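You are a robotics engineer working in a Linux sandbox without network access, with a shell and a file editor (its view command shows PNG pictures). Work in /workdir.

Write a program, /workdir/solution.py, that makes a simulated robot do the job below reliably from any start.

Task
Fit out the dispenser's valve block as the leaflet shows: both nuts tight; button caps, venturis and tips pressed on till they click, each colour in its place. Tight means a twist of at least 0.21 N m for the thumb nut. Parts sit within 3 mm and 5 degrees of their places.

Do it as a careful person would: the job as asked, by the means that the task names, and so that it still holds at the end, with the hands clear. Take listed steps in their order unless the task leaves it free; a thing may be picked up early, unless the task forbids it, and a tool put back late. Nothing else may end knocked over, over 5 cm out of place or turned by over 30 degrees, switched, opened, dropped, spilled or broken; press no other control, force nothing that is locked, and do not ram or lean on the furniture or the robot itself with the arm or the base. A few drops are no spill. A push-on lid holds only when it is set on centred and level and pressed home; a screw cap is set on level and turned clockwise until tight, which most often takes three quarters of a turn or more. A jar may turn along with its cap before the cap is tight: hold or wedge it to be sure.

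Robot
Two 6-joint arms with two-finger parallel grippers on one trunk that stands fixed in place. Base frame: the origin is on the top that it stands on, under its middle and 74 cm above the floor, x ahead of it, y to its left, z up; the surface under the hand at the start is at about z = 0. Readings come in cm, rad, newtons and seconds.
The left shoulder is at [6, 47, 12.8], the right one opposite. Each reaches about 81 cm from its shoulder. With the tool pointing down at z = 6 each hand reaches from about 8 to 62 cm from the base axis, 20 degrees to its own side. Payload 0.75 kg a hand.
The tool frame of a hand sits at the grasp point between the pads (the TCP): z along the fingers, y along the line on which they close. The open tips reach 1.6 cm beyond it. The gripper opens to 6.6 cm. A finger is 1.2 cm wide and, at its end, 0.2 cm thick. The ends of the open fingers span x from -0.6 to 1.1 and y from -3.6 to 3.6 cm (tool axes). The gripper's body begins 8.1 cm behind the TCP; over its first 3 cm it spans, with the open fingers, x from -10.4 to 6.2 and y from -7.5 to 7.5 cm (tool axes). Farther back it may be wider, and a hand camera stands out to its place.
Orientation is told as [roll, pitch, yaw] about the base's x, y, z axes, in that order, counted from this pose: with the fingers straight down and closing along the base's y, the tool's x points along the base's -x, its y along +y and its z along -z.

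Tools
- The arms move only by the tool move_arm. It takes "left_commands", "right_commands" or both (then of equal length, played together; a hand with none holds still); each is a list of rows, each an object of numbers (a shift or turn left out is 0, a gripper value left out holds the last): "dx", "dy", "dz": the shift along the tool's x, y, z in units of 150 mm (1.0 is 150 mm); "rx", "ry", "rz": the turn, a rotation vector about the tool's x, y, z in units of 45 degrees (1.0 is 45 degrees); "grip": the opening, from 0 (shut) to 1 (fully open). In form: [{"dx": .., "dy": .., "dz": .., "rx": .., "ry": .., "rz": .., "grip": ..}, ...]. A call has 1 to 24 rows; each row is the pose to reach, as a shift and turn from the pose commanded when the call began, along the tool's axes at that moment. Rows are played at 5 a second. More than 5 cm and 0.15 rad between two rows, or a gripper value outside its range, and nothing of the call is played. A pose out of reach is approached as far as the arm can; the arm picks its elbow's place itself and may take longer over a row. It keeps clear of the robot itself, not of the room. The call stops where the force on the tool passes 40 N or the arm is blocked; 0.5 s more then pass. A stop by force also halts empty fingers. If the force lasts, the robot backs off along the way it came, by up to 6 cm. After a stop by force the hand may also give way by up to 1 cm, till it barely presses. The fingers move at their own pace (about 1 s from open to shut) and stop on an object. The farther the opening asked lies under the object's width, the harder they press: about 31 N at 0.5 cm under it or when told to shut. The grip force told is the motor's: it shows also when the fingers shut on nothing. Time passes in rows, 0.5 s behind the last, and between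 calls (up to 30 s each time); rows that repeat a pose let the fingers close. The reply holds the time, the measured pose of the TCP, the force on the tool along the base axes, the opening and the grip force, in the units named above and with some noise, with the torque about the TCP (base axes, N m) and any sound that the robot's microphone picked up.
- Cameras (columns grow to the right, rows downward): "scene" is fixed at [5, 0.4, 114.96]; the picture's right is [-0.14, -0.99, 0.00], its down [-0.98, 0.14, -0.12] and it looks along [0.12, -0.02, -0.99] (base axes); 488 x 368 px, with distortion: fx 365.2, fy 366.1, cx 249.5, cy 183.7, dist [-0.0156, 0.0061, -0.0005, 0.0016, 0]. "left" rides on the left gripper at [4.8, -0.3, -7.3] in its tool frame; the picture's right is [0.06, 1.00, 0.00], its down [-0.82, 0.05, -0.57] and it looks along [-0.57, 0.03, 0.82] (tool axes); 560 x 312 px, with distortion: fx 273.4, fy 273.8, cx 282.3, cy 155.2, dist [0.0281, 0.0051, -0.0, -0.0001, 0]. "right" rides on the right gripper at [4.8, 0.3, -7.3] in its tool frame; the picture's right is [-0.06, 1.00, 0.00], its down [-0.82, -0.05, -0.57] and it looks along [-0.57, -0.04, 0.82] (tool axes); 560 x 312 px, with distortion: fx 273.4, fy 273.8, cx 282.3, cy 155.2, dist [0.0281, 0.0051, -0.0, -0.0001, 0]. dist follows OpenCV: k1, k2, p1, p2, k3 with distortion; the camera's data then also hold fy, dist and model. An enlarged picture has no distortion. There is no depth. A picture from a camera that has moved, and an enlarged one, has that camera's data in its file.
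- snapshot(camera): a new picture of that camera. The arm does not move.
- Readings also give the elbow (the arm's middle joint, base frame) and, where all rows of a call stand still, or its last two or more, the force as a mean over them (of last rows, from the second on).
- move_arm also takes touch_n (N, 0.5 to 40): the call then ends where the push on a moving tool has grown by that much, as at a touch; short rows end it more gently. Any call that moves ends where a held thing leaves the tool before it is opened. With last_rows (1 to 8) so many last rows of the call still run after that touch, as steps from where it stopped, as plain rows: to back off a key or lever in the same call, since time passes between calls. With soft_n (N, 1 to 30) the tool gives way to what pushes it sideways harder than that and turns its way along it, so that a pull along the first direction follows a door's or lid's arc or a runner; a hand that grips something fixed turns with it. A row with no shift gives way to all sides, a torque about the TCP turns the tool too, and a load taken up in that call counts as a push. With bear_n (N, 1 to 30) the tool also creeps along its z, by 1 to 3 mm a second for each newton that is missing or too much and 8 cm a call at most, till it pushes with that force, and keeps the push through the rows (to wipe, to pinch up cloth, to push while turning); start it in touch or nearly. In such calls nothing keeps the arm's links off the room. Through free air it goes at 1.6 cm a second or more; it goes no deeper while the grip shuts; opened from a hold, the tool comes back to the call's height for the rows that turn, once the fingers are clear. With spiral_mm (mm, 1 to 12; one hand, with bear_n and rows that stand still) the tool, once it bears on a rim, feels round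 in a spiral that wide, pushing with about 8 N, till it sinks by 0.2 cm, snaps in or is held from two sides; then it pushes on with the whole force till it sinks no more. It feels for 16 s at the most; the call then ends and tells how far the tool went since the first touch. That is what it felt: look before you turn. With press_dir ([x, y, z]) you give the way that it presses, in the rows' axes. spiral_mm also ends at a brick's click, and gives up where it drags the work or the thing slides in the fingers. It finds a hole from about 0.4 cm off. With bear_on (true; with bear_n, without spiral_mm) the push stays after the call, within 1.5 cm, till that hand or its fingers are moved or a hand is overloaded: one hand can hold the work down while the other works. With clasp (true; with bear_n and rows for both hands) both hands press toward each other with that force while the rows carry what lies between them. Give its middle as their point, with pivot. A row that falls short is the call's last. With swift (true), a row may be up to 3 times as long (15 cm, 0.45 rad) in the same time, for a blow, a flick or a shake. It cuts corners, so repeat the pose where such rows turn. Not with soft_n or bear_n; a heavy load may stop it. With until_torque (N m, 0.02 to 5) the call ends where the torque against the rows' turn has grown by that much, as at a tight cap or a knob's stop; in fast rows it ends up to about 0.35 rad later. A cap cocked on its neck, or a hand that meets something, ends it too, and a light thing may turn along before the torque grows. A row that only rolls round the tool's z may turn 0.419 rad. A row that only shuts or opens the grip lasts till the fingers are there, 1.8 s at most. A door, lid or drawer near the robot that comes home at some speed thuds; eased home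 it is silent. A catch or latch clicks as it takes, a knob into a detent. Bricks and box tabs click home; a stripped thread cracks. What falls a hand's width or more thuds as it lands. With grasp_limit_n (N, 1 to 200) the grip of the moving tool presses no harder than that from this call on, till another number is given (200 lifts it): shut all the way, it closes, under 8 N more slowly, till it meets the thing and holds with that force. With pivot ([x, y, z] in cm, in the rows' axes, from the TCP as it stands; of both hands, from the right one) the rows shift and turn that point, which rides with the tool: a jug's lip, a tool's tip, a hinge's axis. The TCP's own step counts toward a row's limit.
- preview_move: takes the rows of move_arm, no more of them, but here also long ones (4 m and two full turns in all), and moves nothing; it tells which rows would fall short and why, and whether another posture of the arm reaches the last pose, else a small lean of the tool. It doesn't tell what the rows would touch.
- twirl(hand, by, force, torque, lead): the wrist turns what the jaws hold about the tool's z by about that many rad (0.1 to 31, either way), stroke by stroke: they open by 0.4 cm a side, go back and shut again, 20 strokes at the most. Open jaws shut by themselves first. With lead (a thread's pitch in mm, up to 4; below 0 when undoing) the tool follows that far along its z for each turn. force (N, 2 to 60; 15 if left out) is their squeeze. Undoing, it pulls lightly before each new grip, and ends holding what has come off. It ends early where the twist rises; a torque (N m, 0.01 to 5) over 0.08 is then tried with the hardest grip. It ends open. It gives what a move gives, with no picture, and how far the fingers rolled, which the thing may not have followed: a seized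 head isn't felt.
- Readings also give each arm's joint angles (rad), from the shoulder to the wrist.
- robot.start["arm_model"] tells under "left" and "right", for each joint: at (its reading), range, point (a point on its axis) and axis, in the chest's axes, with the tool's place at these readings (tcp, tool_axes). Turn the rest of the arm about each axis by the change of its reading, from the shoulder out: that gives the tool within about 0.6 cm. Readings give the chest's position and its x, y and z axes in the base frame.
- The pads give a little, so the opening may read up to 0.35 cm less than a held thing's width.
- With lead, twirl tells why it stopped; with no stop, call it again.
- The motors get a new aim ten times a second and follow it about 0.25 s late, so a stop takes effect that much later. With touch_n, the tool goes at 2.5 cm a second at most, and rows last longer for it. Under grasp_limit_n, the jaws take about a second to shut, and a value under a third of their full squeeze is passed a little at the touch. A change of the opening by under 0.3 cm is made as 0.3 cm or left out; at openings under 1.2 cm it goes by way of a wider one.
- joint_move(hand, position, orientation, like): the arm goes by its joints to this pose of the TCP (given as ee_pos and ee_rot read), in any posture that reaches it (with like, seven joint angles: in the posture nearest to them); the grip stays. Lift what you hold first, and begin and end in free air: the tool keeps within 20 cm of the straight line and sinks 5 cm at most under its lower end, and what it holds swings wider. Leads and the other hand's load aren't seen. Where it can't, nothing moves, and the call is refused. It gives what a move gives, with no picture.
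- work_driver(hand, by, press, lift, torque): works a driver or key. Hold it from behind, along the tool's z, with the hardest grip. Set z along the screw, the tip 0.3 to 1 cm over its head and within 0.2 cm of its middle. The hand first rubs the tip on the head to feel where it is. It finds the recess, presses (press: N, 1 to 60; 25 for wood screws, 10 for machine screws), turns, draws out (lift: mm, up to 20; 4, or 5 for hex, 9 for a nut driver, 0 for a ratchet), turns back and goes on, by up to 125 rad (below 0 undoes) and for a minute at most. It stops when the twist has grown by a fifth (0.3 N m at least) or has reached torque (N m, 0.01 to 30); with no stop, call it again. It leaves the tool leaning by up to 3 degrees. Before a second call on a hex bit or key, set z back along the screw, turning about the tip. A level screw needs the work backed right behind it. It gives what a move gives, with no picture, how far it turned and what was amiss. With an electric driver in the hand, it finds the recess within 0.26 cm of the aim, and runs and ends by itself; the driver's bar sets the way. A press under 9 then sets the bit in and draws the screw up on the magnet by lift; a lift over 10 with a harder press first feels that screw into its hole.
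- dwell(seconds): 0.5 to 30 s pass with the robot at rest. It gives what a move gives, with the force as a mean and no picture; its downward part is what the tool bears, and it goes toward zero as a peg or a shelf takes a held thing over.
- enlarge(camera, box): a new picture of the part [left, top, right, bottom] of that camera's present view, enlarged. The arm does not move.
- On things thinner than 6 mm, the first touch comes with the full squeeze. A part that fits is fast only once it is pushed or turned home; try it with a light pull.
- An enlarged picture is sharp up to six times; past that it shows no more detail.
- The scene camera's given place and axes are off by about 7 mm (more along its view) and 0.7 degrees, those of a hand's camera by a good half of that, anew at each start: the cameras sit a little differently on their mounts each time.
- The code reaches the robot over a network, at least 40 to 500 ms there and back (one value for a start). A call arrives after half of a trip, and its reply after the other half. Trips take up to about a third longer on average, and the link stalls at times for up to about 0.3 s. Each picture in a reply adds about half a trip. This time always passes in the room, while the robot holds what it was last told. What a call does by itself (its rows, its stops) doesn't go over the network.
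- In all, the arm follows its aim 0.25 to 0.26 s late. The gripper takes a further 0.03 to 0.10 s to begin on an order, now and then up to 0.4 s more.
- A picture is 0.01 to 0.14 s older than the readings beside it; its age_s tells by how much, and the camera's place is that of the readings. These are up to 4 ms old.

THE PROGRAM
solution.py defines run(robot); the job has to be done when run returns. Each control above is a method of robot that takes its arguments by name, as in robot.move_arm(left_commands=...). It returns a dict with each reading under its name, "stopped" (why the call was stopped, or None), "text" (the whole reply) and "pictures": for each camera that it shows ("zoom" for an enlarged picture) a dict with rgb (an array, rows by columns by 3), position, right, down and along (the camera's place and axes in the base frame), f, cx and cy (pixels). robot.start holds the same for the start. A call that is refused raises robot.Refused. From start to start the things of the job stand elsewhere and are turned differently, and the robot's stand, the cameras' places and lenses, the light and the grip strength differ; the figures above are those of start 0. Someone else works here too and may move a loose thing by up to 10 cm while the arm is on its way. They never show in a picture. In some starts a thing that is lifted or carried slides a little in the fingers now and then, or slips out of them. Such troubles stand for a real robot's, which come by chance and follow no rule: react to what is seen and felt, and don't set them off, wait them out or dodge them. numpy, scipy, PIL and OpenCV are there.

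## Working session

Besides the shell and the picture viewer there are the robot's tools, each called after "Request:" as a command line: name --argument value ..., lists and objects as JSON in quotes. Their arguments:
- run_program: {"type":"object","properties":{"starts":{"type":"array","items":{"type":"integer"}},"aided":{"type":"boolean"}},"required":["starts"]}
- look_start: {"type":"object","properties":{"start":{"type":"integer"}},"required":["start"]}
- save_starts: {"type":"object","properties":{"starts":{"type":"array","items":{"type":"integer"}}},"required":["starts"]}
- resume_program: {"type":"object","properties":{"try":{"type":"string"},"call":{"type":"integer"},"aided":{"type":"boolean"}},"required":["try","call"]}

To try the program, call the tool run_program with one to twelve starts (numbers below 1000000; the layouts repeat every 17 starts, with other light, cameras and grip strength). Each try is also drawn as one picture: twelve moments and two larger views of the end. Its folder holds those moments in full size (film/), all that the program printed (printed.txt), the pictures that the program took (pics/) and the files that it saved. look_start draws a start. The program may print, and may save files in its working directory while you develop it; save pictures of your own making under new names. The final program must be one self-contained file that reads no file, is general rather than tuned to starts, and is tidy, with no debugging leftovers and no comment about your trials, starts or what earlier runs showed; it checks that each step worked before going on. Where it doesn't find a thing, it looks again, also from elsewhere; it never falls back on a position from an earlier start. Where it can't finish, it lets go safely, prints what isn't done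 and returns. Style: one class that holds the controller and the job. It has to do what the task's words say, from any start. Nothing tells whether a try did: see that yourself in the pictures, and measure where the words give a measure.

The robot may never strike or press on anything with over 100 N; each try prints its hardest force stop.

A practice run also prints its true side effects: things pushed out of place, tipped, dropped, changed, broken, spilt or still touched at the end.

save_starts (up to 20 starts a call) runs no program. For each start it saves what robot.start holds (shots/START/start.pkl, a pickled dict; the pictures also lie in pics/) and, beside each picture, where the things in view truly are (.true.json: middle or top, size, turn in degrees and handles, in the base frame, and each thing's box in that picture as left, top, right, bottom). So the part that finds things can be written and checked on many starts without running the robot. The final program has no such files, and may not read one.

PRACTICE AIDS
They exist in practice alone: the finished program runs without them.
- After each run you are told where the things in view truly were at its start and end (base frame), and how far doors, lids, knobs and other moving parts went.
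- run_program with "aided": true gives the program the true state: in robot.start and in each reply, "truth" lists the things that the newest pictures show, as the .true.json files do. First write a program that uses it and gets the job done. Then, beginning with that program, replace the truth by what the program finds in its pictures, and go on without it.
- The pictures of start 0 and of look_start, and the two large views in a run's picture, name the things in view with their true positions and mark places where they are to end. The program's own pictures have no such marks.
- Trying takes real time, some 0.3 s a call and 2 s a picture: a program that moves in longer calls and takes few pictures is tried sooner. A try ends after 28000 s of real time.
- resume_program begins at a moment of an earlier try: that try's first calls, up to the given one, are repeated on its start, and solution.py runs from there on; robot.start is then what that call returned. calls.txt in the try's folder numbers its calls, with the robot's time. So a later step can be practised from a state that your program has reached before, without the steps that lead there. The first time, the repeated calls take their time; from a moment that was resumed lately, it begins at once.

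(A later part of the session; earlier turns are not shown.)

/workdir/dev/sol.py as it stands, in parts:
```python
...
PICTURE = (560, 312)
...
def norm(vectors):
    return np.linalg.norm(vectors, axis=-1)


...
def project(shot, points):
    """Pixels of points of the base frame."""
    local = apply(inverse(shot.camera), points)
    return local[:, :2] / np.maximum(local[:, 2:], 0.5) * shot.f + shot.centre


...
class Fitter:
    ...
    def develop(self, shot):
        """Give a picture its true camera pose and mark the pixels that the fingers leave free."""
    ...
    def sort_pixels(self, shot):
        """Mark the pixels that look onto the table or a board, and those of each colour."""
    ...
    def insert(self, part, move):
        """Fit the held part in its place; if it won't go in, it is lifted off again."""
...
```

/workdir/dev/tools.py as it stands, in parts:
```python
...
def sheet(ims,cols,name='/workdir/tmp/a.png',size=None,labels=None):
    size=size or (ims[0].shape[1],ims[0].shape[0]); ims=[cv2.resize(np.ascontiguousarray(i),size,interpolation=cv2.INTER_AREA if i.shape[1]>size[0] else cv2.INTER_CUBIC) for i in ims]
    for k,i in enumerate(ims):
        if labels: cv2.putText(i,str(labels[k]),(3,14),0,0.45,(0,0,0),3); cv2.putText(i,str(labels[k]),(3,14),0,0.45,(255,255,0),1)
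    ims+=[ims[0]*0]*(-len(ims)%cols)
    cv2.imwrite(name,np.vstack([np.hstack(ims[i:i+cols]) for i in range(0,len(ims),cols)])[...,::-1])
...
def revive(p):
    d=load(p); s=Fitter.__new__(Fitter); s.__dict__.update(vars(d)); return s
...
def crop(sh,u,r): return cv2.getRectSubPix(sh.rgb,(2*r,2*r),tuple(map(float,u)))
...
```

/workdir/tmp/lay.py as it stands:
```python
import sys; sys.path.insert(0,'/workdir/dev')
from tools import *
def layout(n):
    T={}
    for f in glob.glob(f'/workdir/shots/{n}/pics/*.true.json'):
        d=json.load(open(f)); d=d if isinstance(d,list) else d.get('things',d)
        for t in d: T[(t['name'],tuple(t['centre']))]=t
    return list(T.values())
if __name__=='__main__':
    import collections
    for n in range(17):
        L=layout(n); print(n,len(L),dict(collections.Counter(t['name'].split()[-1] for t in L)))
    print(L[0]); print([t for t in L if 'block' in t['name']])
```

```bash
cd /workdir && cat dev/parts/60_hands.py dev/parts/70_job.py dev/parts/90_tail.py; cat dev/dbg.py dev/wrap.py; cat dev/build.py
```

```text
    # ---------------------------------------------------------------- handling

    def holding(self, hand):
        """Whether the fingers still press, and stand as far apart as the held part is wide."""
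        return (self.held[hand] is not None and self.reply[hand + '_gripper_force'] > 3
                and abs(self.width(hand) - self.held[hand].span + 0.12) < 0.4)

    def take(self, part, hand, take):
        """Pick a part up, unless it has gone from where it was seen."""
        tool, back, tips = take.tool, pose(HOVER * take.way), [(0, 0, 1)]
        planned = turned(part.kind, part.frame, take.turn)
        self.make_way(hand)
        if not self.travel(hand, back @ tool, True, take.opening):
            return
        part.examined = False
        self.tried[hand].append(tool)
        seen = self.settle(self.close_ups(hand, part, part.frame), part, part.frame)
        if seen.count > 20 and (seen.score < 0.45 or norm(middle(part.kind, seen.rested) - centre_of(part)) > 0.7):
            return
        if seen.score > 0.65:
            tool, part.frame = seen.frame @ inverse(part.frame) @ tool, seen.rested
        tight = self.room(tool, take.opening, self.obstacles(part), most=1.0) < 0.4 and take.way[2] < 1
        self.nudge(hand, back @ tool, tips, 0.1 if tight else 0.5)
        if self.glide(hand, tool) and (self.tool(hand) - tool)[2, 3] < 0.5:
            self.nudge(hand, tool, tips, 0.1)
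            if self.miss(hand, tool, tips) < 0.25:
                self.grip(hand, 0)
                part.state, part.span, self.held[hand] = 'held', take.span, part
                part.in_hand = inverse(self.tool(hand)) @ tool @ inverse(take.tool) @ planned
        if self.holding(hand):
            self.tried[hand].pop()
        else:
            part.state, self.held[hand] = 'loose', None
            self.grip(hand, take.opening)
        self.glide(hand, back @ tool, 0.6, False)

    def let_go(self, hand, opening, state):
        """Take the push off the held part, open the fingers and lift them clear."""
        part, self.held[hand] = self.held[hand], None
        self.follow(hand, [self.joints(hand)], False)
        part.state, part.frame = state, self.tool(hand) @ part.in_hand
        self.grip(hand, opening)
        self.glide(hand, lifted(self.tool(hand), 4.0 if part.kind == 'venturi' else 3.0), 0.5)

    @staticmethod
    def aligned(part, tool, goal):
        """The tool pose next to this one that puts the held part on its goal."""
        if part.kind == 'plate':
            return goal @ inverse(part.in_hand)
        now = tool @ part.in_hand
        turn = Rotation.align_vectors([goal[:3, 2]], [now[:3, 2]])[0].as_rotvec()
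        return pose(goal[:3, 3], turn) @ pose(-now[:3, 3]) @ tool

    def still_fits(self, part, move):
        """Whether the part lies in the fingers near enough to how the move was planned."""
        change = twist(inverse(move.put) @ self.aligned(part, move.put, move.goal))
        return norm(change[:3]) < 0.6 and norm(change[3:]) < (0.05 if part.kind == 'nut' else 0.1)

    def put_down(self, part, move):
        """Set the held part on the table, and look whether it stays so."""
        hand = move.hand
        if not self.travel(hand, lifted(move.put, 1.0), True):
            return
        if self.look_in_hand(hand) and not self.still_fits(part, move):
            return
        tool = self.aligned(part, move.put, move.goal)
        if self.glide(hand, lifted(tool, -0.1), 0.1) and self.holding(hand):
            self.let_go(hand, part.span + SLACKS[0], 'loose')
            rested = tool @ part.in_hand if part.kind == 'nut' else move.goal
            part.frame = pose((centre_of(part) - middle(part.kind, rested)) * (1, 1, 0)) @ rested
            seen = self.settle(self.close_ups(hand, part, part.frame), part, part.frame)
            part.frame = seen.rested if seen.score > 0.7 else part.frame
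            part.examined, part.setbacks = seen.score > 0.7 and not part.setbacks, 0
            part.trail.append(move.goal)

    def line_up(self, part, move, shift):
        """Bring the held part just over its seat; gives the tool pose that would seat it."""
        hand, above, tool = move.hand, ENTRY[part.kind] + 0.3, None
        for _ in range(3):
            shots = self.holding(hand) and self.look_in_hand(hand)
            if not shots or not self.still_fits(part, move):
                return None
            goal = pose(shift) @ self.block_here(shots[0]) @ inverse(self.block) @ move.goal
            tool = self.aligned(part, move.put, goal)
            points = apply(part.in_hand, [(0, y, 0) for _, y in STUDS] if part.kind == 'plate' else [(0, 0, 0)])
            if self.miss(hand, lifted(tool, above), points) < 0.085:
                break
            self.glide(hand, lifted(tool, above))
            self.nudge(hand, lifted(tool, above), points, 0.07)
        return tool

    def height(self, hand, tool):
        """How far the held part is above where this tool pose would have it."""
        return ((self.tool(hand) - tool) @ self.held[hand].in_hand)[2, 3]

    def beyond(self, hand, tool, force):
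        """How far past a tool pose the soft joints have to aim to press the held part down with a force."""
        point = (tool @ self.held[hand].in_hand)[:3, 3]
        return 1.4 * GIVE * torques(hand, backward(hand, tool), point, (0, 0, -force))

    def push(self, hand, tool, force):
        return self.play(hand, [self.at_rest(hand, backward(hand, tool)) + self.beyond(hand, tool, force)] * 3)

    def stir(self, hand, tool):
        """Move the held part round in a small spiral under a light push, so that it slips off a rim."""
        angles = np.arange(20) * np.pi / 4
        spiral = np.linspace(0.15, 0.4, 20)[:, None] * np.c_[np.cos(angles), np.sin(angles), 0 * angles]
        path = backward(hand, pose(np.vstack([spiral, (0, 0, 0)])) @ tool)
        return self.follow(hand, path + self.beyond(hand, tool, 3))

    def enter(self, part, hand, tool):
        """Lower the held part into its seat and press it home; False if it doesn't go."""
        rest = THREAD if part.kind == 'nut' else 0.0
        tool, entry = lifted(tool, rest), ENTRY[part.kind] - rest
        for stirs_left in (2, 1, 0):
            moved = self.glide(hand, lifted(tool, max(entry - 0.9, -0.15)), 0.15)
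            if self.clicked or moved and self.height(hand, tool) < entry - 0.33:
                break
            if not (moved and stirs_left and self.stir(hand, lifted(tool, entry - 0.35))):
                return self.clicked
        if not self.clicked and entry > 1.2 and not self.glide(hand, tool, 0.15):
            return self.clicked
        if part.kind not in SNAPPING:
            return any(self.push(hand, tool, force) and self.height(hand, tool) < 0.35 for force in (4, 7))
        for force in (6, 10, 14, 18, 22, 26):
            if self.clicked or not self.push(hand, tool, force):
                break
        return self.clicked

    def insert(self, part, move):
        """Fit the held part in its place; if it won't go in, it is lifted off again."""
        hand, above, self.clicked = move.hand, ENTRY[part.kind] + 0.6, False
        if not self.travel(hand, lifted(move.put, above), True):
            return
        shift = 0.1 * circle(1, 0, 3)[part.setbacks % 3] * (part.setbacks > 1)
        tool = self.line_up(part, move, shift)
        if (tool is not None and self.enter(part, hand, tool) and (self.holding(hand) or self.clicked)
                and (part.kind != 'nut' or self.screw_down(hand, tool @ part.in_hand))):
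            self.let_go(hand, part.span + SLACKS[part.kind != 'plate'], 'seated')
            self.confirm(part, move)
        else:
            part.setbacks += 1
            if tool is not None:
                self.glide(hand, lifted(self.tool(hand), above - self.height(hand, tool)), 0.3)

    def on_seat(self, hand, part, seat):
        """The pose in which a part shows on or over its seat."""
        shots = self.close_ups(hand, part, seat)
        seat = self.block_here(shots[0]) @ inverse(self.block) @ seat
        spread = (0.1, 0.1, 0.5, 0.03, 0.03, 0.3 if part.kind == 'nut' else 0.01)
        form, others = FORMS[part.kind], self.occluders(part)
        guesses = [self.slide(shots, form, lifted(seat, rise) @ spin(2, turn), seat, (0.21, 0.21), others)
                   for rise in (0, 0.6, 1.2) for turn in ((0, 0.26, -0.26) if part.kind == 'nut' else (0,))]
        fits = [self.fit(shots, form, guess, spread, others=others) for guess in guesses]
        found = max(fits, key=lambda found: found.score)
        found.rise = apply(inverse(seat) @ found.frame, skin(part.kind) * (1, 1, 0))[:, 2].max()
        return found

    def confirm(self, part, move):
        """Look whether a part that was let go sits in its place.  A click or a tight thread tells more
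        than a dim picture."""
        found = self.on_seat(move.hand, part, move.goal)
        shows = found.rise < 0.45 if found.score > (0.7 if part.kind == 'nut' else 0.5) else part.kind == 'nut'
        if self.clicked if part.kind in SNAPPING else shows:
            part.frame = move.goal
            self.done.add((part.kind, move.place))
        else:
            part.state, part.frame, part.examined = 'loose', found.frame, False

    def regrip(self, hand, seat, rise, off_axis):
        """Open the fingers, roll them back lobe by lobe as far as the wrist goes, and take the nut anew."""
        part, sense = self.held[hand], -SIDE[hand]
        self.grip(hand, part.span + SLACKS[0])
        self.roll(hand, -LOBE * int((sense * self.joints(hand)[5] + 2.8) / LOBE), 15)
        part.in_hand = pose((off_axis, 0, sum(HOLDS['nut']) + 0.15), (0, np.pi, 0))
        tool = self.aligned(part, self.tool(hand), pose(seat[:3, 3] + (0, 0, rise)))
        self.nudge(hand, tool, [(0, 0, 1)], 0.08)
        self.grip(hand, 0)

    def screw_down(self, hand, seat):
        """Run the nut down its stud, stroke by stroke, and when it is snug tighten it with the middle of
        the pads, as hard as they hold.  False if it turns on and on."""
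        rise, snug, torques_left = THREAD, False, [TIGHT, 0.85 * TIGHT, 0.75 * TIGHT]
        while rise > -0.4 and torques_left:
            self.regrip(hand, seat, max(rise, 0), PAD_X * snug)
            held, sink = self.holding(hand), PITCH * 0.75
            if held and snug and self.roll(hand, LOBE, 24, pivot=[PAD_X, 0, 0], until_torque=torques_left.pop(0)):
                return True
            snug = held and not snug and self.roll(hand, 6 * LOBE, 24, sink * (rise > 0), until_torque=SNUG)
            rise -= sink
        return not torques_left
    # ---------------------------------------------------------------- the job

    def carry(self, part, move):
        """Bring the part that was just taken to its goal, planning anew when it slides or won't go in."""
        hand = move.hand
        for _ in range(8):
            if not self.holding(hand) or move is None:
                break
            (self.put_down if move.place is None else self.insert)(part, move)
            if self.holding(hand):
                move = self.plan(part, move.place is not None and part.setbacks < 4)
        if self.holding(hand):
            self.set_aside(hand)
        elif self.held[hand]:
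            wanted = self.known(part.kind, part.colour)
            part.state, self.held[hand] = 'gone', None
            self.look_for(part, self.tool(hand)[:3, 3], wanted)

    def set_aside(self, hand):
        """Lower whatever the hand holds onto a free place, just as it lies in the fingers."""
        part, tool = self.held[hand], self.tool(hand)
        for place in self.free_places(self.obstacles(), tool[:3, 3]):
            points = apply(tool, np.vstack([self.carried(hand), hand_points(self.width(hand))[0]]))
            down = pose(np.r_[(place - tool[:3, 3])[:2], -points[:, 2].min()]) @ tool
            if np.isfinite(self.strain(hand, down)) and self.travel(hand, lifted(down, 2)):
                self.glide(hand, down, 0.15)
                break
        self.let_go(hand, part.span + SLACKS[0], 'loose')

    def move_on(self, part, seating=True):
        """Look at a part closely or, if that is done, move it once; False if there is no way to."""
        if not part.examined:
            self.examine(part)
            return True
        move = self.plan(part, seating)
        if move:
            self.take(part, move.hand, move.take)
            self.carry(part, move)
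        return move is not None

    def shift_away(self, part):
        """Move a part that is in the way, or will be hard to get at, to a free place."""
        place = centre_of(part)
        for _ in range(6):
            if part.state != 'loose' or norm(centre_of(part) - place) > 3 or not self.move_on(part, False):
                break
        return part.state != 'loose' or norm(centre_of(part) - place) > 3

    def make_room(self, part):
        """Move away a loose neighbour that keeps the fingers from a part."""
        others = [other for other in self.those('loose') if other is not part and other.kind != 'plate'
                  and gaps(centre_of(other), bodies([part]), 9.0) < 8 and self.open_places(other.kind, other.colour)]
        return any(self.shift_away(other) for other in sorted(
            others, key=lambda other: norm(centre_of(other) - centre_of(part))))

    def clear_ahead(self, kind):
        """Move away the parts of later steps that the parts of this step would shut in."""
        fitted = bodies(new_part(kind, None, self.seat(kind, place)) for place in self.open_places(kind))
        for part in self.those('loose'):
            if (part.kind != kind and part.state == 'loose' and self.open_places(part.kind, part.colour)
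                    and gaps(centre_of(part), fitted, 15.0) < 14):
                fixed = self.scenery() + [crate(frame, BOARD_BODY) for frame in self.boards]
                if self.within_reach(part, fixed) and not self.within_reach(part, fixed + fitted):
                    self.shift_away(part)

    def fit_out(self, kind):
        """Do one step of the leaflet; False if it couldn't be finished."""
        searches, stuck = [(32, 0.1), None, (24, 0.4), None, (19, 0.15)], []
        self.clear_ahead(kind)
        for _ in range(16 * len(COLOURS[kind]) + 12):
            if not self.open_places(kind):
                return True
            parts = [part for part in self.those('loose', kind) if self.open_places(kind, part.colour)
                     and not any(part is other for other in stuck)]
            if parts:
                part = max(parts, key=lambda part: part.merit + part.examined)
                stuck += [] if self.move_on(part) else [part]
            elif any(self.make_room(part) for part in stuck if part.state == 'loose'):
                stuck = []
            elif searches:
                search, stuck = searches.pop(0), []
                self.survey(*search) if search else self.search_block(kind)
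            else:
                break
        return not self.open_places(kind)

    def work(self):
        """Find the block, learn the arms, find the parts, and fit them in the leaflet's order."""
        if self.locate_block() and self.learn('right') and self.learn('left'):
            self.survey()
            all(self.fit_out(kind) for kind in COLOURS)
        for hand in SIDE:
            self.make_way(OTHER[hand])
        left = [f'{len(self.open_places(kind))} x {kind}' for kind in COLOURS if self.open_places(kind)]
        print('Not fitted: ' + ', '.join(left) if left else 'The valve block is fitted out.')

def run(robot):
    Fitter(robot).work()
import sys,pickle,time,copy,traceback
sys.path.insert(0,'/workdir/dev')
from sol import *
np.set_printoptions(linewidth=200,suppress=True,precision=2)
def slim(sh):
    d=SimpleNamespace(**{k:v for k,v in vars(sh).items() if k in ('hand','f','width','centre','reading','truth','time','tag','tool','camera','call')})
    d.jpg=cv2.imencode('.jpg',sh.rgb[...,::-1],[cv2.IMWRITE_JPEG_QUALITY,97,cv2.IMWRITE_JPEG_SAMPLING_FACTOR,cv2.IMWRITE_JPEG_SAMPLING_FACTOR_444])[1]; return d
def tell(p): return f"{p.kind}/{p.colour}{centre_of(p).round(1)}{'L%.0f'%np.degrees(np.arctan2(p.frame[1,2],p.frame[0,2])) if lies(p.frame) else '^v'[int(p.frame[2,2]<0)]}:{p.merit:.2f}"
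def tilt(T): return round(float(np.degrees(np.arccos(np.clip(-T[2,2],-1,1)))))
class D(Fitter):
    def __init__(s,robot,state=None):
        s.log=[]; s.shots=[]; s.tag=''; s.t0=time.time(); s.calls=0; s.out=open('log.txt','w'); s.last=None
        if state is None: Fitter.__init__(s,robot)
        else:
            Fitter.__init__(s,SimpleNamespace(start=pickle.load(open('/workdir/shots/0/start.pkl','rb'))))
            s.__dict__.update(pickle.load(open(state,'rb')) if isinstance(state,str) else state); s.robot=robot; s.reply={**s.reply,**robot.start}
    def say(s,*a): print(f"[{s.calls} {s.reply['time']:.0f}]",*a,file=s.out,flush=True)
    def call(s,name,**k):
        r=Fitter.call(s,name,**k)
        if 'refused' in (r['stopped'] or ''): s.say('REFUSED',name,r['stopped']); return r
        s.calls+=1
        if name not in('enlarge','preview_move'):
            s.log.append(dict(call=s.calls,name=name,tag=s.tag,args={a:b for a,b in k.items() if 'commands' not in a},reply={a:b for a,b in r.items() if a not in('pictures','truth','arm_model')}))
            L=[l for l in r['text'].splitlines() if not l.startswith(('left_','right_','chest','time')) and 'joints allow' not in l and 'stops so far' not in l]
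            if r.get('stopped') or L: s.say('TEXT',name,r.get('stopped'),' / '.join(L)[:400])
        return r
    def state(s): return {k:v for k,v in vars(s).items() if k not in('robot','log','shots','t0','out','cases')}
    def checkpoint(s,name=None):
        d=s.state(); d['reply']={k:v for k,v in d['reply'].items() if k!='pictures'}
        pickle.dump(d,open(f'cp{s.calls}.pkl','wb')); name and s.say('checkpoint',name,'real',round(time.time()-s.t0))
    def play(s,hand,c,*a,**k):
        q0=s.joints(hand)-s.offset[hand]
        ok=Fitter.play(s,hand,c,*a,**k); s.log[-1].update(hand=hand,commands=np.array(c),q0=q0,q=s.joints(hand)-s.offset[hand])
        return ok
    def shoot(s,hand,*a,**k):
        sh=Fitter.shoot(s,hand,*a,**k); sh.truth=s.reply.get('truth'); sh.time=s.reply['time']; sh.tag=s.tag; sh.call=s.calls
        s.shots.append(slim(sh)); return sh
    def dump(s,name='D.pkl'):
        pickle.dump(SimpleNamespace(**{k:v for k,v in vars(s).items() if k not in('robot','out')}),open(name,'wb'))
    def fit(s,*a,**k):
        s.last=Fitter.fit(s,*a,**k); s.scores=getattr(s,'scores',[])[-40:]+[round(float(s.last.score),2)]; return s.last
    def survey(s,*a,**k):
        s.tag='survey'; s.say('SURVEY',a,k); r=Fitter.survey(s,*a,**k); s.say('surveyed',len(s.boards),s.leaflet is not None,len(s.those('loose'))); return r
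    def search_block(s,kind):
        s.tag='search '+kind; n=len(s.parts); t=time.process_time(); s.say('SEARCH BLOCK',kind); s.checkpoint(); Fitter.search_block(s,kind); s.say('SEARCH found',[(tell(p),apply(inverse(s.block),[centre_of(p)])[0]) for p in s.parts[n:]],f'{time.process_time()-t:.0f}s')
    def look_for(s,p,at,n): s.say('LOOK FOR',tell(p),at,n); Fitter.look_for(s,p,at,n); s.say('LOOK end',s.known(p.kind,p.colour)>=n)
    def fit_out(s,kind):
        s.say('STEP',kind); s.checkpoint(kind); r=Fitter.fit_out(s,kind); s.say('STEP END',kind,r); return r
    def move_on(s,p,*a):
        if not p.examined: s.checkpoint()
        return Fitter.move_on(s,p,*a)
    def shift_away(s,p): s.say('SHIFT',tell(p)); return Fitter.shift_away(s,p)
    def set_aside(s,h): s.say('SET ASIDE'); return Fitter.set_aside(s,h)
    def enter(s,p,h,T): r=Fitter.enter(s,p,h,T); s.say('enter',r,round(s.height(h,T),2)); return r
    def stir(s,h,T):
        a=s.height(h,T); r=Fitter.stir(s,h,T); s.say(f' STIR {a:.2f}->',((s.tool(h)-T)@s.held[h].in_hand)[:3,3],s.reply[h+'_contact_force']); return r
    def roll(s,h,a,n,*b,**k):
        r=Fitter.roll(s,h,a,n,*b,**k); a>0 and s.say(f' roll {a:.1f}',r,s.tool(h)[:3,3],s.reply[h+'_contact_force'],s.reply[h+'_moment'][2],s.width(h)); return r
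    def on_seat(s,*a): r=Fitter.on_seat(s,*a); s.say(' on seat',round(r.score,2),r.count,round(r.rise,2)); return r
    def learn(s,h):
        s.tag='cal'; r=Fitter.learn(s,h); s.say('learn',h,r,len(s.sightings),s.offset[h]*57.3,twist(s.block)); return r
    def revise(s,shots):
        old=s.those('loose'); Fitter.revise(s,shots); new=s.those('loose')
        s.say('revise','-',[tell(p) for p in old if p.state!='loose'],'+',[tell(p) for p in new if not any(p is q for q in old)])
    def identify(s,shots,p,*a):
        s.scores=[]; c=centre_of(p); r=Fitter.identify(s,shots,p,*a); s.say(' identify',r,tell(p),centre_of(p)-c,sorted(s.scores)[::-1][:1]+sorted(set(np.round(s.scores,1).tolist()))[::-1][1:3]); return r
    def examine(s,p):
        s.tag='examine '+p.kind; s.say('EXAMINE',tell(p)); return Fitter.examine(s,p)
    def plan(s,p,*a,**k):
        t=time.process_time(); m=Fitter.plan(s,p,*a,**k)
        s.say('PLAN',tell(p),*([m.hand,round(m.cost,1),*([tilt(m.take.tool),'open',round(m.take.opening,1),'way',tilt(-pose(m.take.way)[:,[0,1,3]]),'turn',m.take.turn] if hasattr(m.take,'tool') else []),'put',tilt(m.put),m.goal[:3,3],m.goal[:3,2],m.place] if m else ['NONE']),f'{time.process_time()-t:.1f}s'); return m
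    def take(s,p,h,t):
        s.tag='take '+p.kind; s.scores=[]; c=centre_of(p); r=Fitter.take(s,p,h,t); s.say('take',p.state,s.scores,centre_of(p)-c,'w',s.width(h),s.reply[h+'_gripper_force'],s.reply[h+'_contact_force']); s.tag='carry '+p.kind; return r
    def travel(s,h,T,*a,**k):
        r=Fitter.travel(s,h,T,*a,**k); r or s.say('NOTE travel failed',h,T[:3,3],s.tool(h)[:3,3]); return r
    def route(s,h,*a):
        r=Fitter.route(s,h,*a); (r is None or len(r)>4) and s.say('NOTE route',r and len(r)); return r
    def put_down(s,p,m):
        r=Fitter.put_down(s,p,m); s.say('put',p.state,p.examined,s.scores[-1:],centre_of(p)-middle(p.kind,m.goal)); return r
    def look_in_hand(s,h):
        p=s.held[h]; old=p.in_hand; s.scores=[]; r=Fitter.look_in_hand(s,h)
        s.__dict__.setdefault('cases',[]).append(('hand',s.calls,h,p.kind,p.colour,old,p.in_hand))
        s.say(' in hand',s.scores,middle(p.kind,p.in_hand)-middle(p.kind,old),twist(p.in_hand@inverse(old))[3:]*57,'w',s.width(h)); return r
    def block_here(s,sh):
        b=Fitter.block_here(s,sh); d=b@inverse(s.block); s.say(' block',s.scores[-1],s.last.count,(d@sh.tool-sh.tool)[:3,3],twist(d)[3:]*57); return b
    def nudge(s,h,T,P,w):
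        n=s.calls; m=s.miss(h,T,P); Fitter.nudge(s,h,T,P,w); s.calls>n and s.say(f' nudge {m:.2f}->{s.miss(h,T,P):.2f} in',s.calls-n)
    def push(s,h,T,F):
        r=Fitter.push(s,h,T,F); s.say(f' push {F}',((s.tool(h)-T)@s.held[h].in_hand)[:3,3] if s.held[h] else None,s.reply[h+'_contact_force'],s.width(h)); return r
    def let_go(s,h,*a):
        f=s.reply[h+'_contact_force']; p=s.held[h]; Fitter.let_go(s,h,*a); s.say(' let go',f,p.frame[:3,3],p.frame[:3,2]*57)
    def truth(s,name): return [(t['centre'],t['yaw'],t['tilt'],*[(k,v) for k,v in t.items() if k not in('name','centre','yaw','tilt','size','box','foot_top_z')]) for t in s.reply.get('truth',[]) if name in t['name']]
def full(robot,state=None,cls=D):
    s=cls(robot,state)
    try:
        if state is None: s.work()
        else:
            s.locate_block=s.learn=lambda *a:True; real=s.survey
            def skip(): del s.survey,s.locate_block,s.learn
            s.survey=skip; s.work()
    except SystemExit: pass
    except Exception: s.say(traceback.format_exc()); print('CRASH')
    finally: s.say('END real',round(time.time()-s.t0),sorted(s.done)); s.dump()
import sys
sys.path.insert(0,'/workdir/dev')
from dbg import *
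def run(robot): full(robot)
import glob
open('/workdir/dev/sol.py','w').write(''.join(open(f).read() for f in sorted(glob.glob('/workdir/dev/parts/*.py'))))
```

```bash
cd /workdir && cat dev/parts/20_motion.py; cat dev/tools.py; cat tmp/sv.py
```

```text
class Fitter:
    """The controller and the job."""

    def __init__(self, robot):
        self.robot = robot
        self.reply = robot.start
        self.offset = {hand: np.zeros(6) for hand in SIDE}
        self.given = {hand: self.given_mount(hand) for hand in SIDE}
        self.mount = dict(self.given)
        self.lens = {hand: {'f': picture['f'], 'centre': (picture['cx'], picture['cy'])}
                     for hand, picture in robot.start['pictures'].items()}
        self.held = {hand: None for hand in SIDE}
        self.tried = {hand: [] for hand in SIDE}
        self.aim, self.adrift = {}, set()
        for hand in SIDE:
            self.lose_aim(hand)
        self.sightings, self.greys = [], {hand: [] for hand in SIDE}
        self.block = self.rests = self.leaflet = None
        self.boards, self.parts, self.done, self.clicked = [], [], set(), False

    # ---------------------------------------------------------------- readings

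    def call(self, name, **arguments):
        """Use a control, keep its readings and listen for a part that clicks home or pops off again.
        A refusal counts as a stop."""
        try:
            reply = getattr(self.robot, name)(**arguments)
        except self.robot.Refused as refusal:
            reply = {'stopped': f'refused: {refusal}', 'text': ''}
        self.reply = {**self.reply, **reply}
        snap, pop = (reply.get('text', '').rfind(sound) for sound in ('snap', 'pop'))
        self.clicked = self.clicked if snap == pop else snap > pop
        return self.reply

    def read_pose(self, hand):
        frame = pose(self.reply[hand + '_ee_pos'])
        turn = Rotation.from_euler('xyz', self.reply[hand + '_ee_rot'])
        frame[:3, :3] = turn.as_matrix() @ FINGERS_DOWN
        return frame

    def given_mount(self, hand):
        picture = self.reply['pictures'][hand]
        axes = np.transpose([picture[axis] for axis in ('right', 'down', 'along')])
        camera = pose(picture['position'], Rotation.from_matrix(axes).as_rotvec())
        return inverse(self.read_pose(hand)) @ camera

    def joints(self, hand):
        """The true joint angles."""
        return backward(hand, self.read_pose(hand)) + self.offset[hand]

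    def tool(self, hand):
        """The true pose of the tool."""
        return forward(hand, self.joints(hand))

    def width(self, hand):
        return self.reply[hand + '_width']

    # ---------------------------------------------------------------- room to move

    def those(self, state, kind=None):
        return [part for part in self.parts if part.state == state and kind in (None, part.kind)]

    def scenery(self):
        """What stands on the bench, other than the boards and the loose parts."""
        out = list(ROBOT)
        if self.block is not None:
            out += [crate(self.block, corners) for corners in (BLOCK_BODY, *BLOCK_LUGS)]
            for x, y, profile in BLOCK_POSTS:
                out += drums(self.block @ pose((x, y, 0)), profile)
        if self.leaflet is not None:
            out += [crate(self.leaflet @ spin(1, LEAFLET_LEAN), EASEL)]
        if self.rests is not None:
            out += [crate(self.rests, corners) for corners in RESTS]
        return out + bodies(self.those('seated'))

    def obstacles(self, without=None):
        """Everything that a hand may not touch; until the bench is known, a wide berth."""
        out = self.scenery() + [crate(frame, BOARD_BODY) for frame in self.boards]
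        out += bodies(part for part in self.those('loose') if part is not without)
        if self.leaflet is not None:
            out += [crate(self.leaflet @ spin(1, LEAFLET_LEAN), EASEL_BERTH)]
        if self.block is not None:
            wall = BENCH[0] if self.leaflet is not None else 26
            out += [crate(self.block, ((wall, -90, -5), (wall + 30, 90, 90)))]
        if not self.parts:
            out += [crate(pose(), ((-10, -70, 0), (70, 70, 6)))]
        return out

    @staticmethod
    def room(tools, width, solids, load=np.zeros((0, 3)), most=3.0):
        """For each tool pose, the least gap between the hand with its load and anything else."""
        points, extra = hand_points(width)
        points, extra = apply(tools, np.vstack([points, load])), np.r_[extra, np.zeros(len(load))]
        return np.minimum((np.minimum(gaps(points, solids, most + 0.5), points[..., 2]) - extra).min(-1), most)

    @staticmethod
    def own_room(hand, tools, width):
        """About how far the hand is from where the arm would refuse it for its own base."""
        points = apply(tools, [(0, width / 2, -1.7), (0, -width / 2, -1.7), (0, 0, -11.2), (-5.6, 0, -17.4)])
        away = np.hypot(norm(points[..., :2] - SHOULDER[hand][:2]), np.maximum(points[..., 2] - 3.5, 0))
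        return (away - (13.8, 13.8, 18.2, 19.5)).min(-1)

    def strain(self, hand, tools, width=OPEN, berth=2.3):
        """How awkward each tool pose is for the arm: infinite where it can't be taken with this berth
        to its base.  Poses that were tried in vain count as awkward."""
        joints, near = backward(hand, tools), self.own_room(hand, tools, width)
        spare = np.minimum(joints - JOINT_LOW, JOINT_HIGH - joints)
        cost = 4 * (np.maximum(0.25 - spare, 0) ** 2).sum(-1) + 0.4 * np.maximum(3 - near, 0) ** 2
        for tried in self.tried[hand]:
            cost += 2 * np.exp(-(norm((tools - tried)[..., :3, 3]) / 3) ** 2
                               - ((tools - tried)[..., :3, :3] ** 2).sum((-1, -2)) / 0.3)
        return np.where((spare.min(-1) > 0) & (near > berth), cost, np.inf)

    # ---------------------------------------------------------------- moving

    def lose_aim(self, hand):
        """The arm's commanded pose is no longer known: guess it from where the arm hangs."""
        self.aim[hand] = forward(hand, self.at_rest(hand, self.joints(hand)))
        self.adrift.add(hand)

    def regain_aim(self, hand):
        """Lift the hand clear and give the arm its aim in full, for the rows that follow."""
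        start, tool = self.joints(hand), self.tool(hand)
        clear = np.clip(self.raised(hand, start, tool[2, 3] + 1.5), JOINT_LOW, JOINT_HIGH)
        self.follow(hand, self.timed(hand, [start, clear], 0.6), False)
        aim = self.aim[hand]
        turn = Rotation.from_matrix(aim[:3, :3] @ FINGERS_DOWN).as_euler('xyz')
        if not self.call('joint_move', hand=hand, position=aim[:3, 3].tolist(), orientation=turn.tolist(),
                         like=np.insert(backward(hand, aim), 2, 0).tolist())['stopped']:
            self.adrift.discard(hand)

    def play(self, hand, commands, openings=()):
        """Send joint commands as rows, with openings of the fingers by row; False if the arm was
        stopped or fell short."""
        aims, grips, openings = [self.aim[hand]], {}, dict(openings)
        for index, aim in enumerate(forward(hand, commands)):
            if index in openings:
                grips[len(aims)] = {'grip': min(openings[index] / OPEN, 1.0)}
            step = twist(inverse(aims[-1]) @ aim)
            aims += list(between(aims[-1], aim, int(max(norm(step[:3]) / 4.7, norm(step[3:]) / 0.14)) + 2)[1:])
        for first in range(1, len(aims), 24):
            batch = np.array(aims[first:first + 24])
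            steps = twist(inverse(self.aim[hand]) @ batch) / ([15] * 3 + [np.pi / 4] * 3)
            rows = [dict(zip(('dx', 'dy', 'dz', 'rx', 'ry', 'rz'), step), **grips.get(index, {}))
                    for index, step in enumerate(steps.tolist(), first)]
            self.call('move_arm', **{hand + '_commands': rows})
            self.aim[hand] = batch[-1]
            if self.reply['stopped'] or 'short by' in self.reply['text']:
                self.lose_aim(hand)
                return False
        return True

    def grip(self, hand, opening):
        self.call('move_arm', **{hand + '_commands': [{'grip': min(opening / OPEN, 1.0)}]})

    def roll(self, hand, angle, count, sink=0.0, **options):
        """Turn the tool about its z in so many rows; True if the turn was ended by the torque asked for."""
        rows = [{'rz': share * angle * 4 / np.pi, 'dz': share * sink / 15}
                for share in np.linspace(0, 1, count + 1)[1:].tolist()]
        stopped = self.call('move_arm', **{hand + '_commands': rows}, **options)['stopped']
        pivot = pose(options.get('pivot', (0, 0, 0)))
        self.aim[hand] = self.aim[hand] @ pivot @ pose((0, 0, sink), (0, 0, angle)) @ inverse(pivot)
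        if stopped or 'short by' in self.reply['text']:
            self.lose_aim(hand)
        return 'torque grew' in (stopped or '')

    def at_rest(self, hand, joints):
        """The commands under which the joints hang at these true angles."""
        return joints - self.offset[hand] - SAG * weight(hand, joints)

    def follow(self, hand, path, exact=True, openings=()):
        """Run through true joint angles, one set a row, leading the joints by their sag and
        friction; at the end the lead for the friction is taken back, so that they don't creep."""
        path = np.array(path)
        load, rest = weight(hand, path), self.at_rest(hand, path)
        way = np.diff(path, axis=0, prepend=[self.joints(hand)])
        for k in range(1, len(way)):
            way[k] = np.where(np.abs(way[k]) < 5e-4, way[k] + way[k - 1], way[k])
        lead = rest + np.clip(way / 2.5e-3, -1, 1) * (FRICTION + LOAD_FRICTION * np.abs(load))
        return self.play(hand, np.vstack([lead] + [lead[-1]] * 2 * exact + [rest[-1]]), openings)

    def timed(self, hand, corners, pace=1.0):
        """Rows along straight lines between joint angles, easing in and out."""
        fine = np.vstack([np.linspace(a, b, 25)[:-1] for a, b in zip(corners, corners[1:])]
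                         + [corners[-1]])
        tools = forward(hand, fine)
        steps = twist(inverse(tools[:-1]) @ tools[1:])
        need = np.maximum(norm(steps[:, :3]) / 3.4, norm(steps[:, 3:]) / 0.115) / pace
        done = np.r_[0, np.cumsum(need + 1e-9)]
        count = int(np.ceil(done[-1] + 1))
        speed = np.minimum(np.minimum(np.arange(count), np.arange(count)[::-1]) + 0.5, 1)
        marks = np.cumsum(speed) / speed.sum() * done[-1]
        return np.stack([np.interp(marks, done, column) for column in fine.T], 1)

    def glide(self, hand, tool, pace=0.3, exact=True):
        """Go straight to a tool pose near by."""
        return self.follow(hand, self.timed(hand, backward(hand, between(self.tool(hand), tool, 5)), pace), exact)

    def miss(self, hand, tool, points):
        """How far these points of the tool are from where a tool pose has them; height counts less."""
        return norm((apply(self.tool(hand), points) - apply(tool, points)) * (1, 1, 0.25)).max()

    def nudge(self, hand, tool, points, within):
        """Correct the arm till these points of the tool are where a tool pose has them.  Rows count from
        a commanded pose that is never told, so the reckoned one is drawn toward how the arm hangs."""
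        for _ in range(7):
            if self.miss(hand, tool, points) < within:
                break
            drift = twist(inverse(self.aim[hand]) @ forward(hand, self.at_rest(hand, self.joints(hand))))
            self.aim[hand] = self.aim[hand] @ pose(0.3 * drift[:3].clip(-0.3, 0.3), 0.15 * drift[3:].clip(-0.006, 0.006))
            if not self.follow(hand, [backward(hand, tool)]):
                break

    def raised(self, hand, joints, height):
        """The same tool pose, lifted till its lowest point is that high, as far as the arm can."""
        tool = forward(hand, joints)
        lowest = apply(tool, np.vstack([self.carried(hand), hand_points(OPEN)[0]]))[:, 2].min()
        tool = lifted(tool, max(height - lowest, 0))
        for _ in range(30):
            out = backward(hand, tool)
            if out[2] > min(joints[2], 0.6) - 1e-6:
                break
            inward = (SHOULDER[hand] - tool[:3, 3] + HAND * tool[:3, 2]) * (1, 1, 0)
            tool = pose(0.3 * inward / norm(inward)) @ tool
        return np.clip(out, np.minimum(JOINT_LOW, joints), np.maximum(JOINT_HIGH, joints))

    def carried(self, hand):
        """Points on what the hand holds, in the tool frame."""
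        part = self.held[hand]
        return np.zeros((0, 3)) if part is None else apply(part.in_hand, skin(part.kind))

    def route(self, hand, goal, opening):
        """The lowest of a few ways up, across and down that keeps clear of everything, if need be
        with the arm drawn in on the way; None if all of them would touch something."""
        start, solids, load = self.joints(hand), self.obstacles(), self.carried(hand)
        widths, best = (self.width(hand), max(self.width(hand), opening), opening), (-np.inf, None)
        drawn_in = backward(hand, PARK[hand])[1:5]
        for tucks, height in itertools.product(((), (0,), (1,), (0, 1)), (0, 5, 8, 11, 13, 16, 20, 25)):
            ends = [self.raised(hand, joints, height) for joints in (start, goal)]
            across = [ends[0], *(np.r_[ends[k][0], drawn_in, ends[k][5]] for k in tucks), ends[1]]
            legs = [forward(hand, path) for path in (np.linspace(start, ends[0], 8), np.vstack(np.linspace(
                across[:-1], across[1:], 50)), np.linspace(ends[1], goal, 8))]
            up, over, down = (np.minimum(self.room(leg, width, solids, load), self.own_room(hand, leg, width) + 0.5)
                              for leg, width in zip(legs, widths))
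            close = not tucks and norm(ends[0] - ends[1]) < 0.15
            wanted = np.clip(min(up[0], down[-1]) - 0.1, 0.3, 2.0) if close else 2.0
            spare = min(over.min() - wanted, up.min() - min(up[0], 2.0) + 0.3, down.min() - min(down[-1], 2.0) + 0.3)
            if spare - 0.1 * len(tucks) > best[0] and over.min() > 0.3 and down.min() > min(down[-1] - 0.1, 0):
                best = spare - 0.1 * len(tucks), [start, *across, goal]
                if spare >= 0:
                    break
        return best[1]

    def travel(self, hand, tool, exact=False, opening=None):
        """Go to a tool pose through free air, setting the fingers on the way; False if it isn't reached."""
        if hand in self.adrift:
            self.regain_aim(hand)
        corners = self.route(hand, backward(hand, tool), opening or self.width(hand))
        if corners:
            path, openings = self.timed(hand, corners), {}
            if opening and abs(opening - self.width(hand)) > 0.1:
                up, over = (norm(path - corners[k]).argmin() for k in (1, -2))
                wait = max(int(abs(opening - self.width(hand)) + 1) - (over - up), 0)
                path, openings = np.insert(path, [over] * wait, path[over], 0), {up: opening}
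            if self.follow(hand, path, exact, openings) and norm((self.tool(hand) - tool)[:3, 3]) < 2:
                return True
        self.tried[hand].append(tool)
        return False

    def vantage(self, hand, point, distance, slant=0.0, bearing=None, lengthwise=None, past=()):
        """A tool pose from which the camera sees the point between the fingertips, looking down at about
        that slant; if asked, along a bearing, with a direction upright in the picture, or past obstacles."""
        lean, heading, roll = (grid.ravel() for grid in np.meshgrid(
            np.radians(np.arange(0, 51, 10)), np.radians(np.arange(0, 360, 30)),
            np.radians(np.arange(0, 360, 15))))
        tools = spin(2, heading) @ spin(1, np.pi + lean) @ spin(2, roll)
        rays = (tools @ self.mount[hand])[:, :3, :3] @ (0, -0.1, 0.995)
        tools[:, :3, 3] = point - distance * rays - (tools @ self.mount[hand])[:, :3, 3]
        cost = (self.strain(hand, tools) + 6 * (np.arccos(-rays[:, 2].clip(-1, 1)) - slant) ** 2
                + 0.1 * norm(backward(hand, tools) - self.joints(hand)))
        if bearing is not None:
            cost += 3 * norm(rays[:, :2] - np.sin(slant) * np.array([np.cos(bearing), np.sin(bearing)]))
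        if lengthwise is not None:
            cost += 8 * (tools[:, :3, 1] @ lengthwise) ** 2
        cost += 3 * (1.6 - gaps(point - np.multiply.outer((2.5, 4, 6, 9), rays), past, 1.6).min(0)) ** 2
        order, solids = np.argsort(cost)[:np.isfinite(cost).sum()], self.obstacles()
        for first in range(0, len(order), 100):
            batch = tools[order[first:first + 100]]
            clear = self.room(batch, OPEN, solids, self.carried(hand)) > 2.2
            if clear.any():
                return SimpleNamespace(tool=batch[clear][0], cost=cost[order[first + clear.argmax()]])
        return None

import sys,pickle,glob,time,json
sys.path.insert(0,'/workdir/dev')
from sol import *
np.set_printoptions(linewidth=200,suppress=True,precision=3)
def sheet(ims,cols,name='/workdir/tmp/a.png',size=None,labels=None):
    size=size or (ims[0].shape[1],ims[0].shape[0]); ims=[cv2.resize(np.ascontiguousarray(i),size,interpolation=cv2.INTER_AREA if i.shape[1]>size[0] else cv2.INTER_CUBIC) for i in ims]
    for k,i in enumerate(ims):
        if labels: cv2.putText(i,str(labels[k]),(3,14),0,0.45,(0,0,0),3); cv2.putText(i,str(labels[k]),(3,14),0,0.45,(255,255,0),1)
    ims+=[ims[0]*0]*(-len(ims)%cols)
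    cv2.imwrite(name,np.vstack([np.hstack(ims[i:i+cols]) for i in range(0,len(ims),cols)])[...,::-1])
def load(p): return pickle.load(open(sorted(glob.glob('/workdir/runs/'+p))[-1],'rb'))
def bare(offset=None,mount=None):
    s=Fitter.__new__(Fitter); s.offset=offset or {h:np.zeros(6) for h in SIDE}; s.mount=mount; s.sightings=[]; s.parts=[]; s.fixtures=[]; return s
def overlay(shot,items,z=1,mask=True):
    im=cv2.resize(shot.rgb,None,fx=z,fy=z,interpolation=cv2.INTER_CUBIC).copy()
    if mask: cv2.drawContours(im,[((c+.5)*z).astype(int) for c in cv2.findContours(shot.free.astype(np.uint8),cv2.RETR_LIST,cv2.CHAIN_APPROX_NONE)[0]],-1,(255,0,255),1)
    for form,T in items:
        for u in Fitter.edges(shot,form,T)[1]:
            u=((u+.5)*z-.5).round().astype(int); im[u[1]:u[1]+1+(z>1),u[0]:u[0]+1+(z>1)]=(0,255,0)
    return im
def revive(p):
    d=load(p); s=Fitter.__new__(Fitter); s.__dict__.update(vars(d)); return s
def mosaic(s,shots,level=0,corner=(-10,-75),size=(475,750),cell=0.2):
    best=np.zeros(size[::-1]); out=np.zeros(size[::-1]+(3,),np.uint8); X,Y=np.meshgrid(np.arange(size[0])*cell+corner[0],np.arange(size[1])*cell+corner[1])
    for sh in shots:
        s.develop(sh); e=sh.camera[:3,3]; w=(s.from_above(sh,sh.free,corner,size,cell,level)>0.99)*e[2]/np.sqrt((X-e[0])**2+(Y-e[1])**2+e[2]**2)
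        m=w>best; best[m]=w[m]; out[m]=s.from_above(sh,sh.rgb,corner,size,cell,level)[m]
    return np.ascontiguousarray(out.transpose(1,0,2)[::-1,::-1])
def crop(sh,u,r): return cv2.getRectSubPix(sh.rgb,(2*r,2*r),tuple(map(float,u)))
def closeups(sts=(0,2,3,6,7,11,15)):
    C={}
    for st in sts:
        s=revive(f'014_start{st}/D.pkl')
        for sh in s.shots:
            if isinstance(sh.tag,tuple) and sh.f>400:
                s.develop(sh); C.setdefault(sh.tag[0],[]).append((st,sh,project(sh,sh.tag[1][None])[0]))
    return C
def parfit(s,make,par,items,free,scales=(4,3,2,1.5,1,1),spread=(1,1,.5,.05,.05,.05),verbose=True):
    """items: list of [shots, frame, others]; joint GN over shared params and per-item poses."""
    par=dict(par)
    for sc in scales:
        form=make(par); H=np.eye(len(free))*4; g=np.zeros(len(free)); scs=[]
        for it in items:
            f=s.fit(it[0],form,it[1],spread,scales=(sc,sc),others=it[2]); it[1]=f.frame; scs.append(f.score); rows=[]
            for sh in it[0]:
                P,U,N=s.edges(sh,form,f.frame,it[2])
                if not len(P): continue
                eye=apply(inverse(f.frame),[sh.camera[:3,3]])[0]; step=5*norm(eye)/sh.f
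                L=apply(f.frame,outline(form,eye,step)[0]); idx=np.argmin(norm(P[:,None]-L[None]),1)
                cols=[]
                for k in free:
                    L2=outline(make({**par,k:par[k]+1e-6}),eye,step)[0]
                    if len(L2)!=len(L): cols.append(0*idx); continue
                    cols.append(((project(sh,apply(f.frame,L2)[idx])-U)*N).sum(1)/1e-6)
                for j in range(6):
                    d=np.zeros(6); d[j]=1e-6; A=pose(f.frame[:3,3]); cols.append(((project(sh,apply(A@pose(d[:3],d[3:])@inverse(A),P))-U)*N).sum(1)/1e-6)
                o,w=s.nearest_edge(sh,U,N,sc); rows.append(np.c_[np.transpose(cols),o,w/(1+(o/sc)**2)**2])
            if not rows: continue
            R=np.vstack(rows); J,o,w=R[:,:-2],R[:,-2],R[:,-1]; A=J.T@(J*w[:,None]); b=J.T@(w*o); n=len(free)
            K=A[:n,n:]@np.linalg.inv(A[n:,n:]+np.diag(1/np.square(spread))); H+=A[:n,:n]-K@A[n:,:n]; g+=b[:n]-K@b[n:]
        for k,d in zip(free,np.linalg.solve(H,g)): par[k]+=float(d)
    if verbose: print({k:round(v,3) for k,v in par.items()},'score',np.round(np.percentile(scs,[0,50,100]),2))
    return par
def recal(s):
    s.sightings=[]
    for sh in s.shots:
        if sh.tag=='cal':
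            s.develop(sh); f=s.fit([sh],BLOCK,s.block,(3,3,3,.1,.1,.1),scales=(3,2,1.5,1,1))
            if f.score>.65: s.note(sh,f)
    s.calibrate()
    for sh in s.shots: s.develop(sh)
    return s
_load=load
def load(p):
    d=_load(p)
    for sh in getattr(d,'shots',[]):
        if hasattr(sh,'jpg'): sh.rgb=np.ascontiguousarray(cv2.imdecode(sh.jpg,1)[...,::-1])
    return d
def show(p,lo,hi,cols=4,size=(420,234),every=1):
    s=revive(p+'/D.pkl') if isinstance(p,str) else p
    S=[sh for sh in s.shots if lo<=sh.call<=hi][::every]; sheet([sh.rgb for sh in S],cols,size=size,labels=[f'{sh.call} {sh.tag}' for sh in S])
if __name__=='__main__': show(sys.argv[1],*map(int,sys.argv[2:4]),every=int(sys.argv[4]) if sys.argv[4:] else 1)
"""python tmp/sv.py RUN... : replay the first survey's detection against the layout's truth"""
import sys,re; sys.path.insert(0,'/workdir/dev'); sys.path.insert(0,'/workdir/tmp')
from tools import *
from lay import layout
import dbg
NAME={'strainer':'strainer','venturi':'venturi','tip':'tip','cap':'cap','nut':'nut'}
def survey_of(run):
    s=revive(run+'/D.pkl'); shots=[]
    for sh in s.shots:
        if sh.tag=='survey': shots.append(s.develop(sh))
        elif shots: break
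    s.parts=[new_part('plate','slate',s.rests,1.0)] if s.rests is not None else []
    return s,shots
def report(run):
    s,shots=survey_of(run); t=time.process_time(); s.revise(shots); t=time.process_time()-t
    P=[p for p in s.those('loose') if p.kind!='plate']; T=[t for t in layout(int(run.split('start')[1])%17) if t['name'].split()[-1] in NAME]
    out=[]
    for k in NAME:
        Q=sorted([p for p in P if p.kind==k],key=lambda p:-p.merit)
        out.append(k[:3]+' '+' '.join('%d%s'%(100*p.merit,'L' if lies(p.frame) and k in('strainer','nut') else '^' if not lies(p.frame) and k in('tip','venturi') else '') for p in Q))
    miss=[(t['name'].split()[-1],t['centre']) for t in T if not any(p.kind==t['name'].split()[-1] and norm((centre_of(p)-t['centre'])[:2])<1.8 for p in P)]
    print(run[4:],' | '.join(out),'MISS' if miss else '',*miss,flush=True)
if __name__=='__main__':
    for pat in sys.argv[1:]:
        for d in sorted(glob.glob('/workdir/runs/'+pat)): report(d.split('/')[-1])
```

```bash
cd /workdir && cat > tmp/sh.py <<'E'
import sys; sys.path.insert(0,'/workdir/dev')
from tools import *
cases=[('036_start34',(4.5,-5.1,1),130,330),('036_start42',(5.2,-16.1,1),226,420)]
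ims=[];lab=[]
for run,at,lo,hi in cases:
    s=revive(run+'/D.pkl'); n=0
    for sh in s.shots:
        if sh.tag=='survey' and lo<=sh.call<=hi:
            s.develop(sh); u=project(sh,[at])[0]
            if (u>10).all() and (u<np.subtract(PICTURE,10)).all() and sh.free[int(u[1]),int(u[0])] and norm((sh.camera[:3,3]-at)[:2])<1.5*sh.camera[2,3] and n<4:
                s.sort_pixels(sh); n+=1
                ims.append(crop(sh,u,45)); lab.append(sh.call)
                m=np.dstack([sh.masks['pale']*255,sh.plain*90,sh.plain*90]).astype(np.uint8); ims.append(cv2.getRectSubPix(m,(90,90),tuple(map(float,u)))); lab.append('')
                print(run,sh.call,u,sh.tone[int(u[1]),int(u[0])],np.median(sh.tone[sh.plain],0),np.median([g for g in s.greys[sh.hand]],0))
sheet(ims,4,size=(300,300),labels=lab)
E
python tmp/sh.py
```

```text
036_start34 135 [188.856  17.337] [147.964 134.427 119.753] [129.619 134.766 139.078] [166.752 153.778 141.407]
036_start34 160 [239.758  27.345] [113.917 105.257  95.229] [131.131 135.527 137.728] [165.957 154.201 141.117]
036_start34 184 [221.95  104.102] [116.494 107.681  96.836] [136.958 143.216 146.217] [165.957 154.201 141.117]
036_start34 199 [226.457  28.485] [162.498 147.077 131.798] [132.498 137.341 141.309] [166.752 153.778 141.407]
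036_start42 231 [208.474 138.614] [184.473 173.449 161.386] [148.832 156.671 162.732] [163.791 154.639 144.326]
036_start42 233 [46.684 67.799] [233.764 218.931 197.257] [112.646 120.255 124.736] [163.791 154.639 144.326]
036_start42 261 [277.929  45.281] [173.916 164.866 156.814] [129.553 128.286 132.32 ] [163.791 154.639 144.326]
036_start42 270 [210.293 158.585] [169.398 160.261 149.491] [140.494 148.459 154.546] [163.791 154.639 144.326]
```

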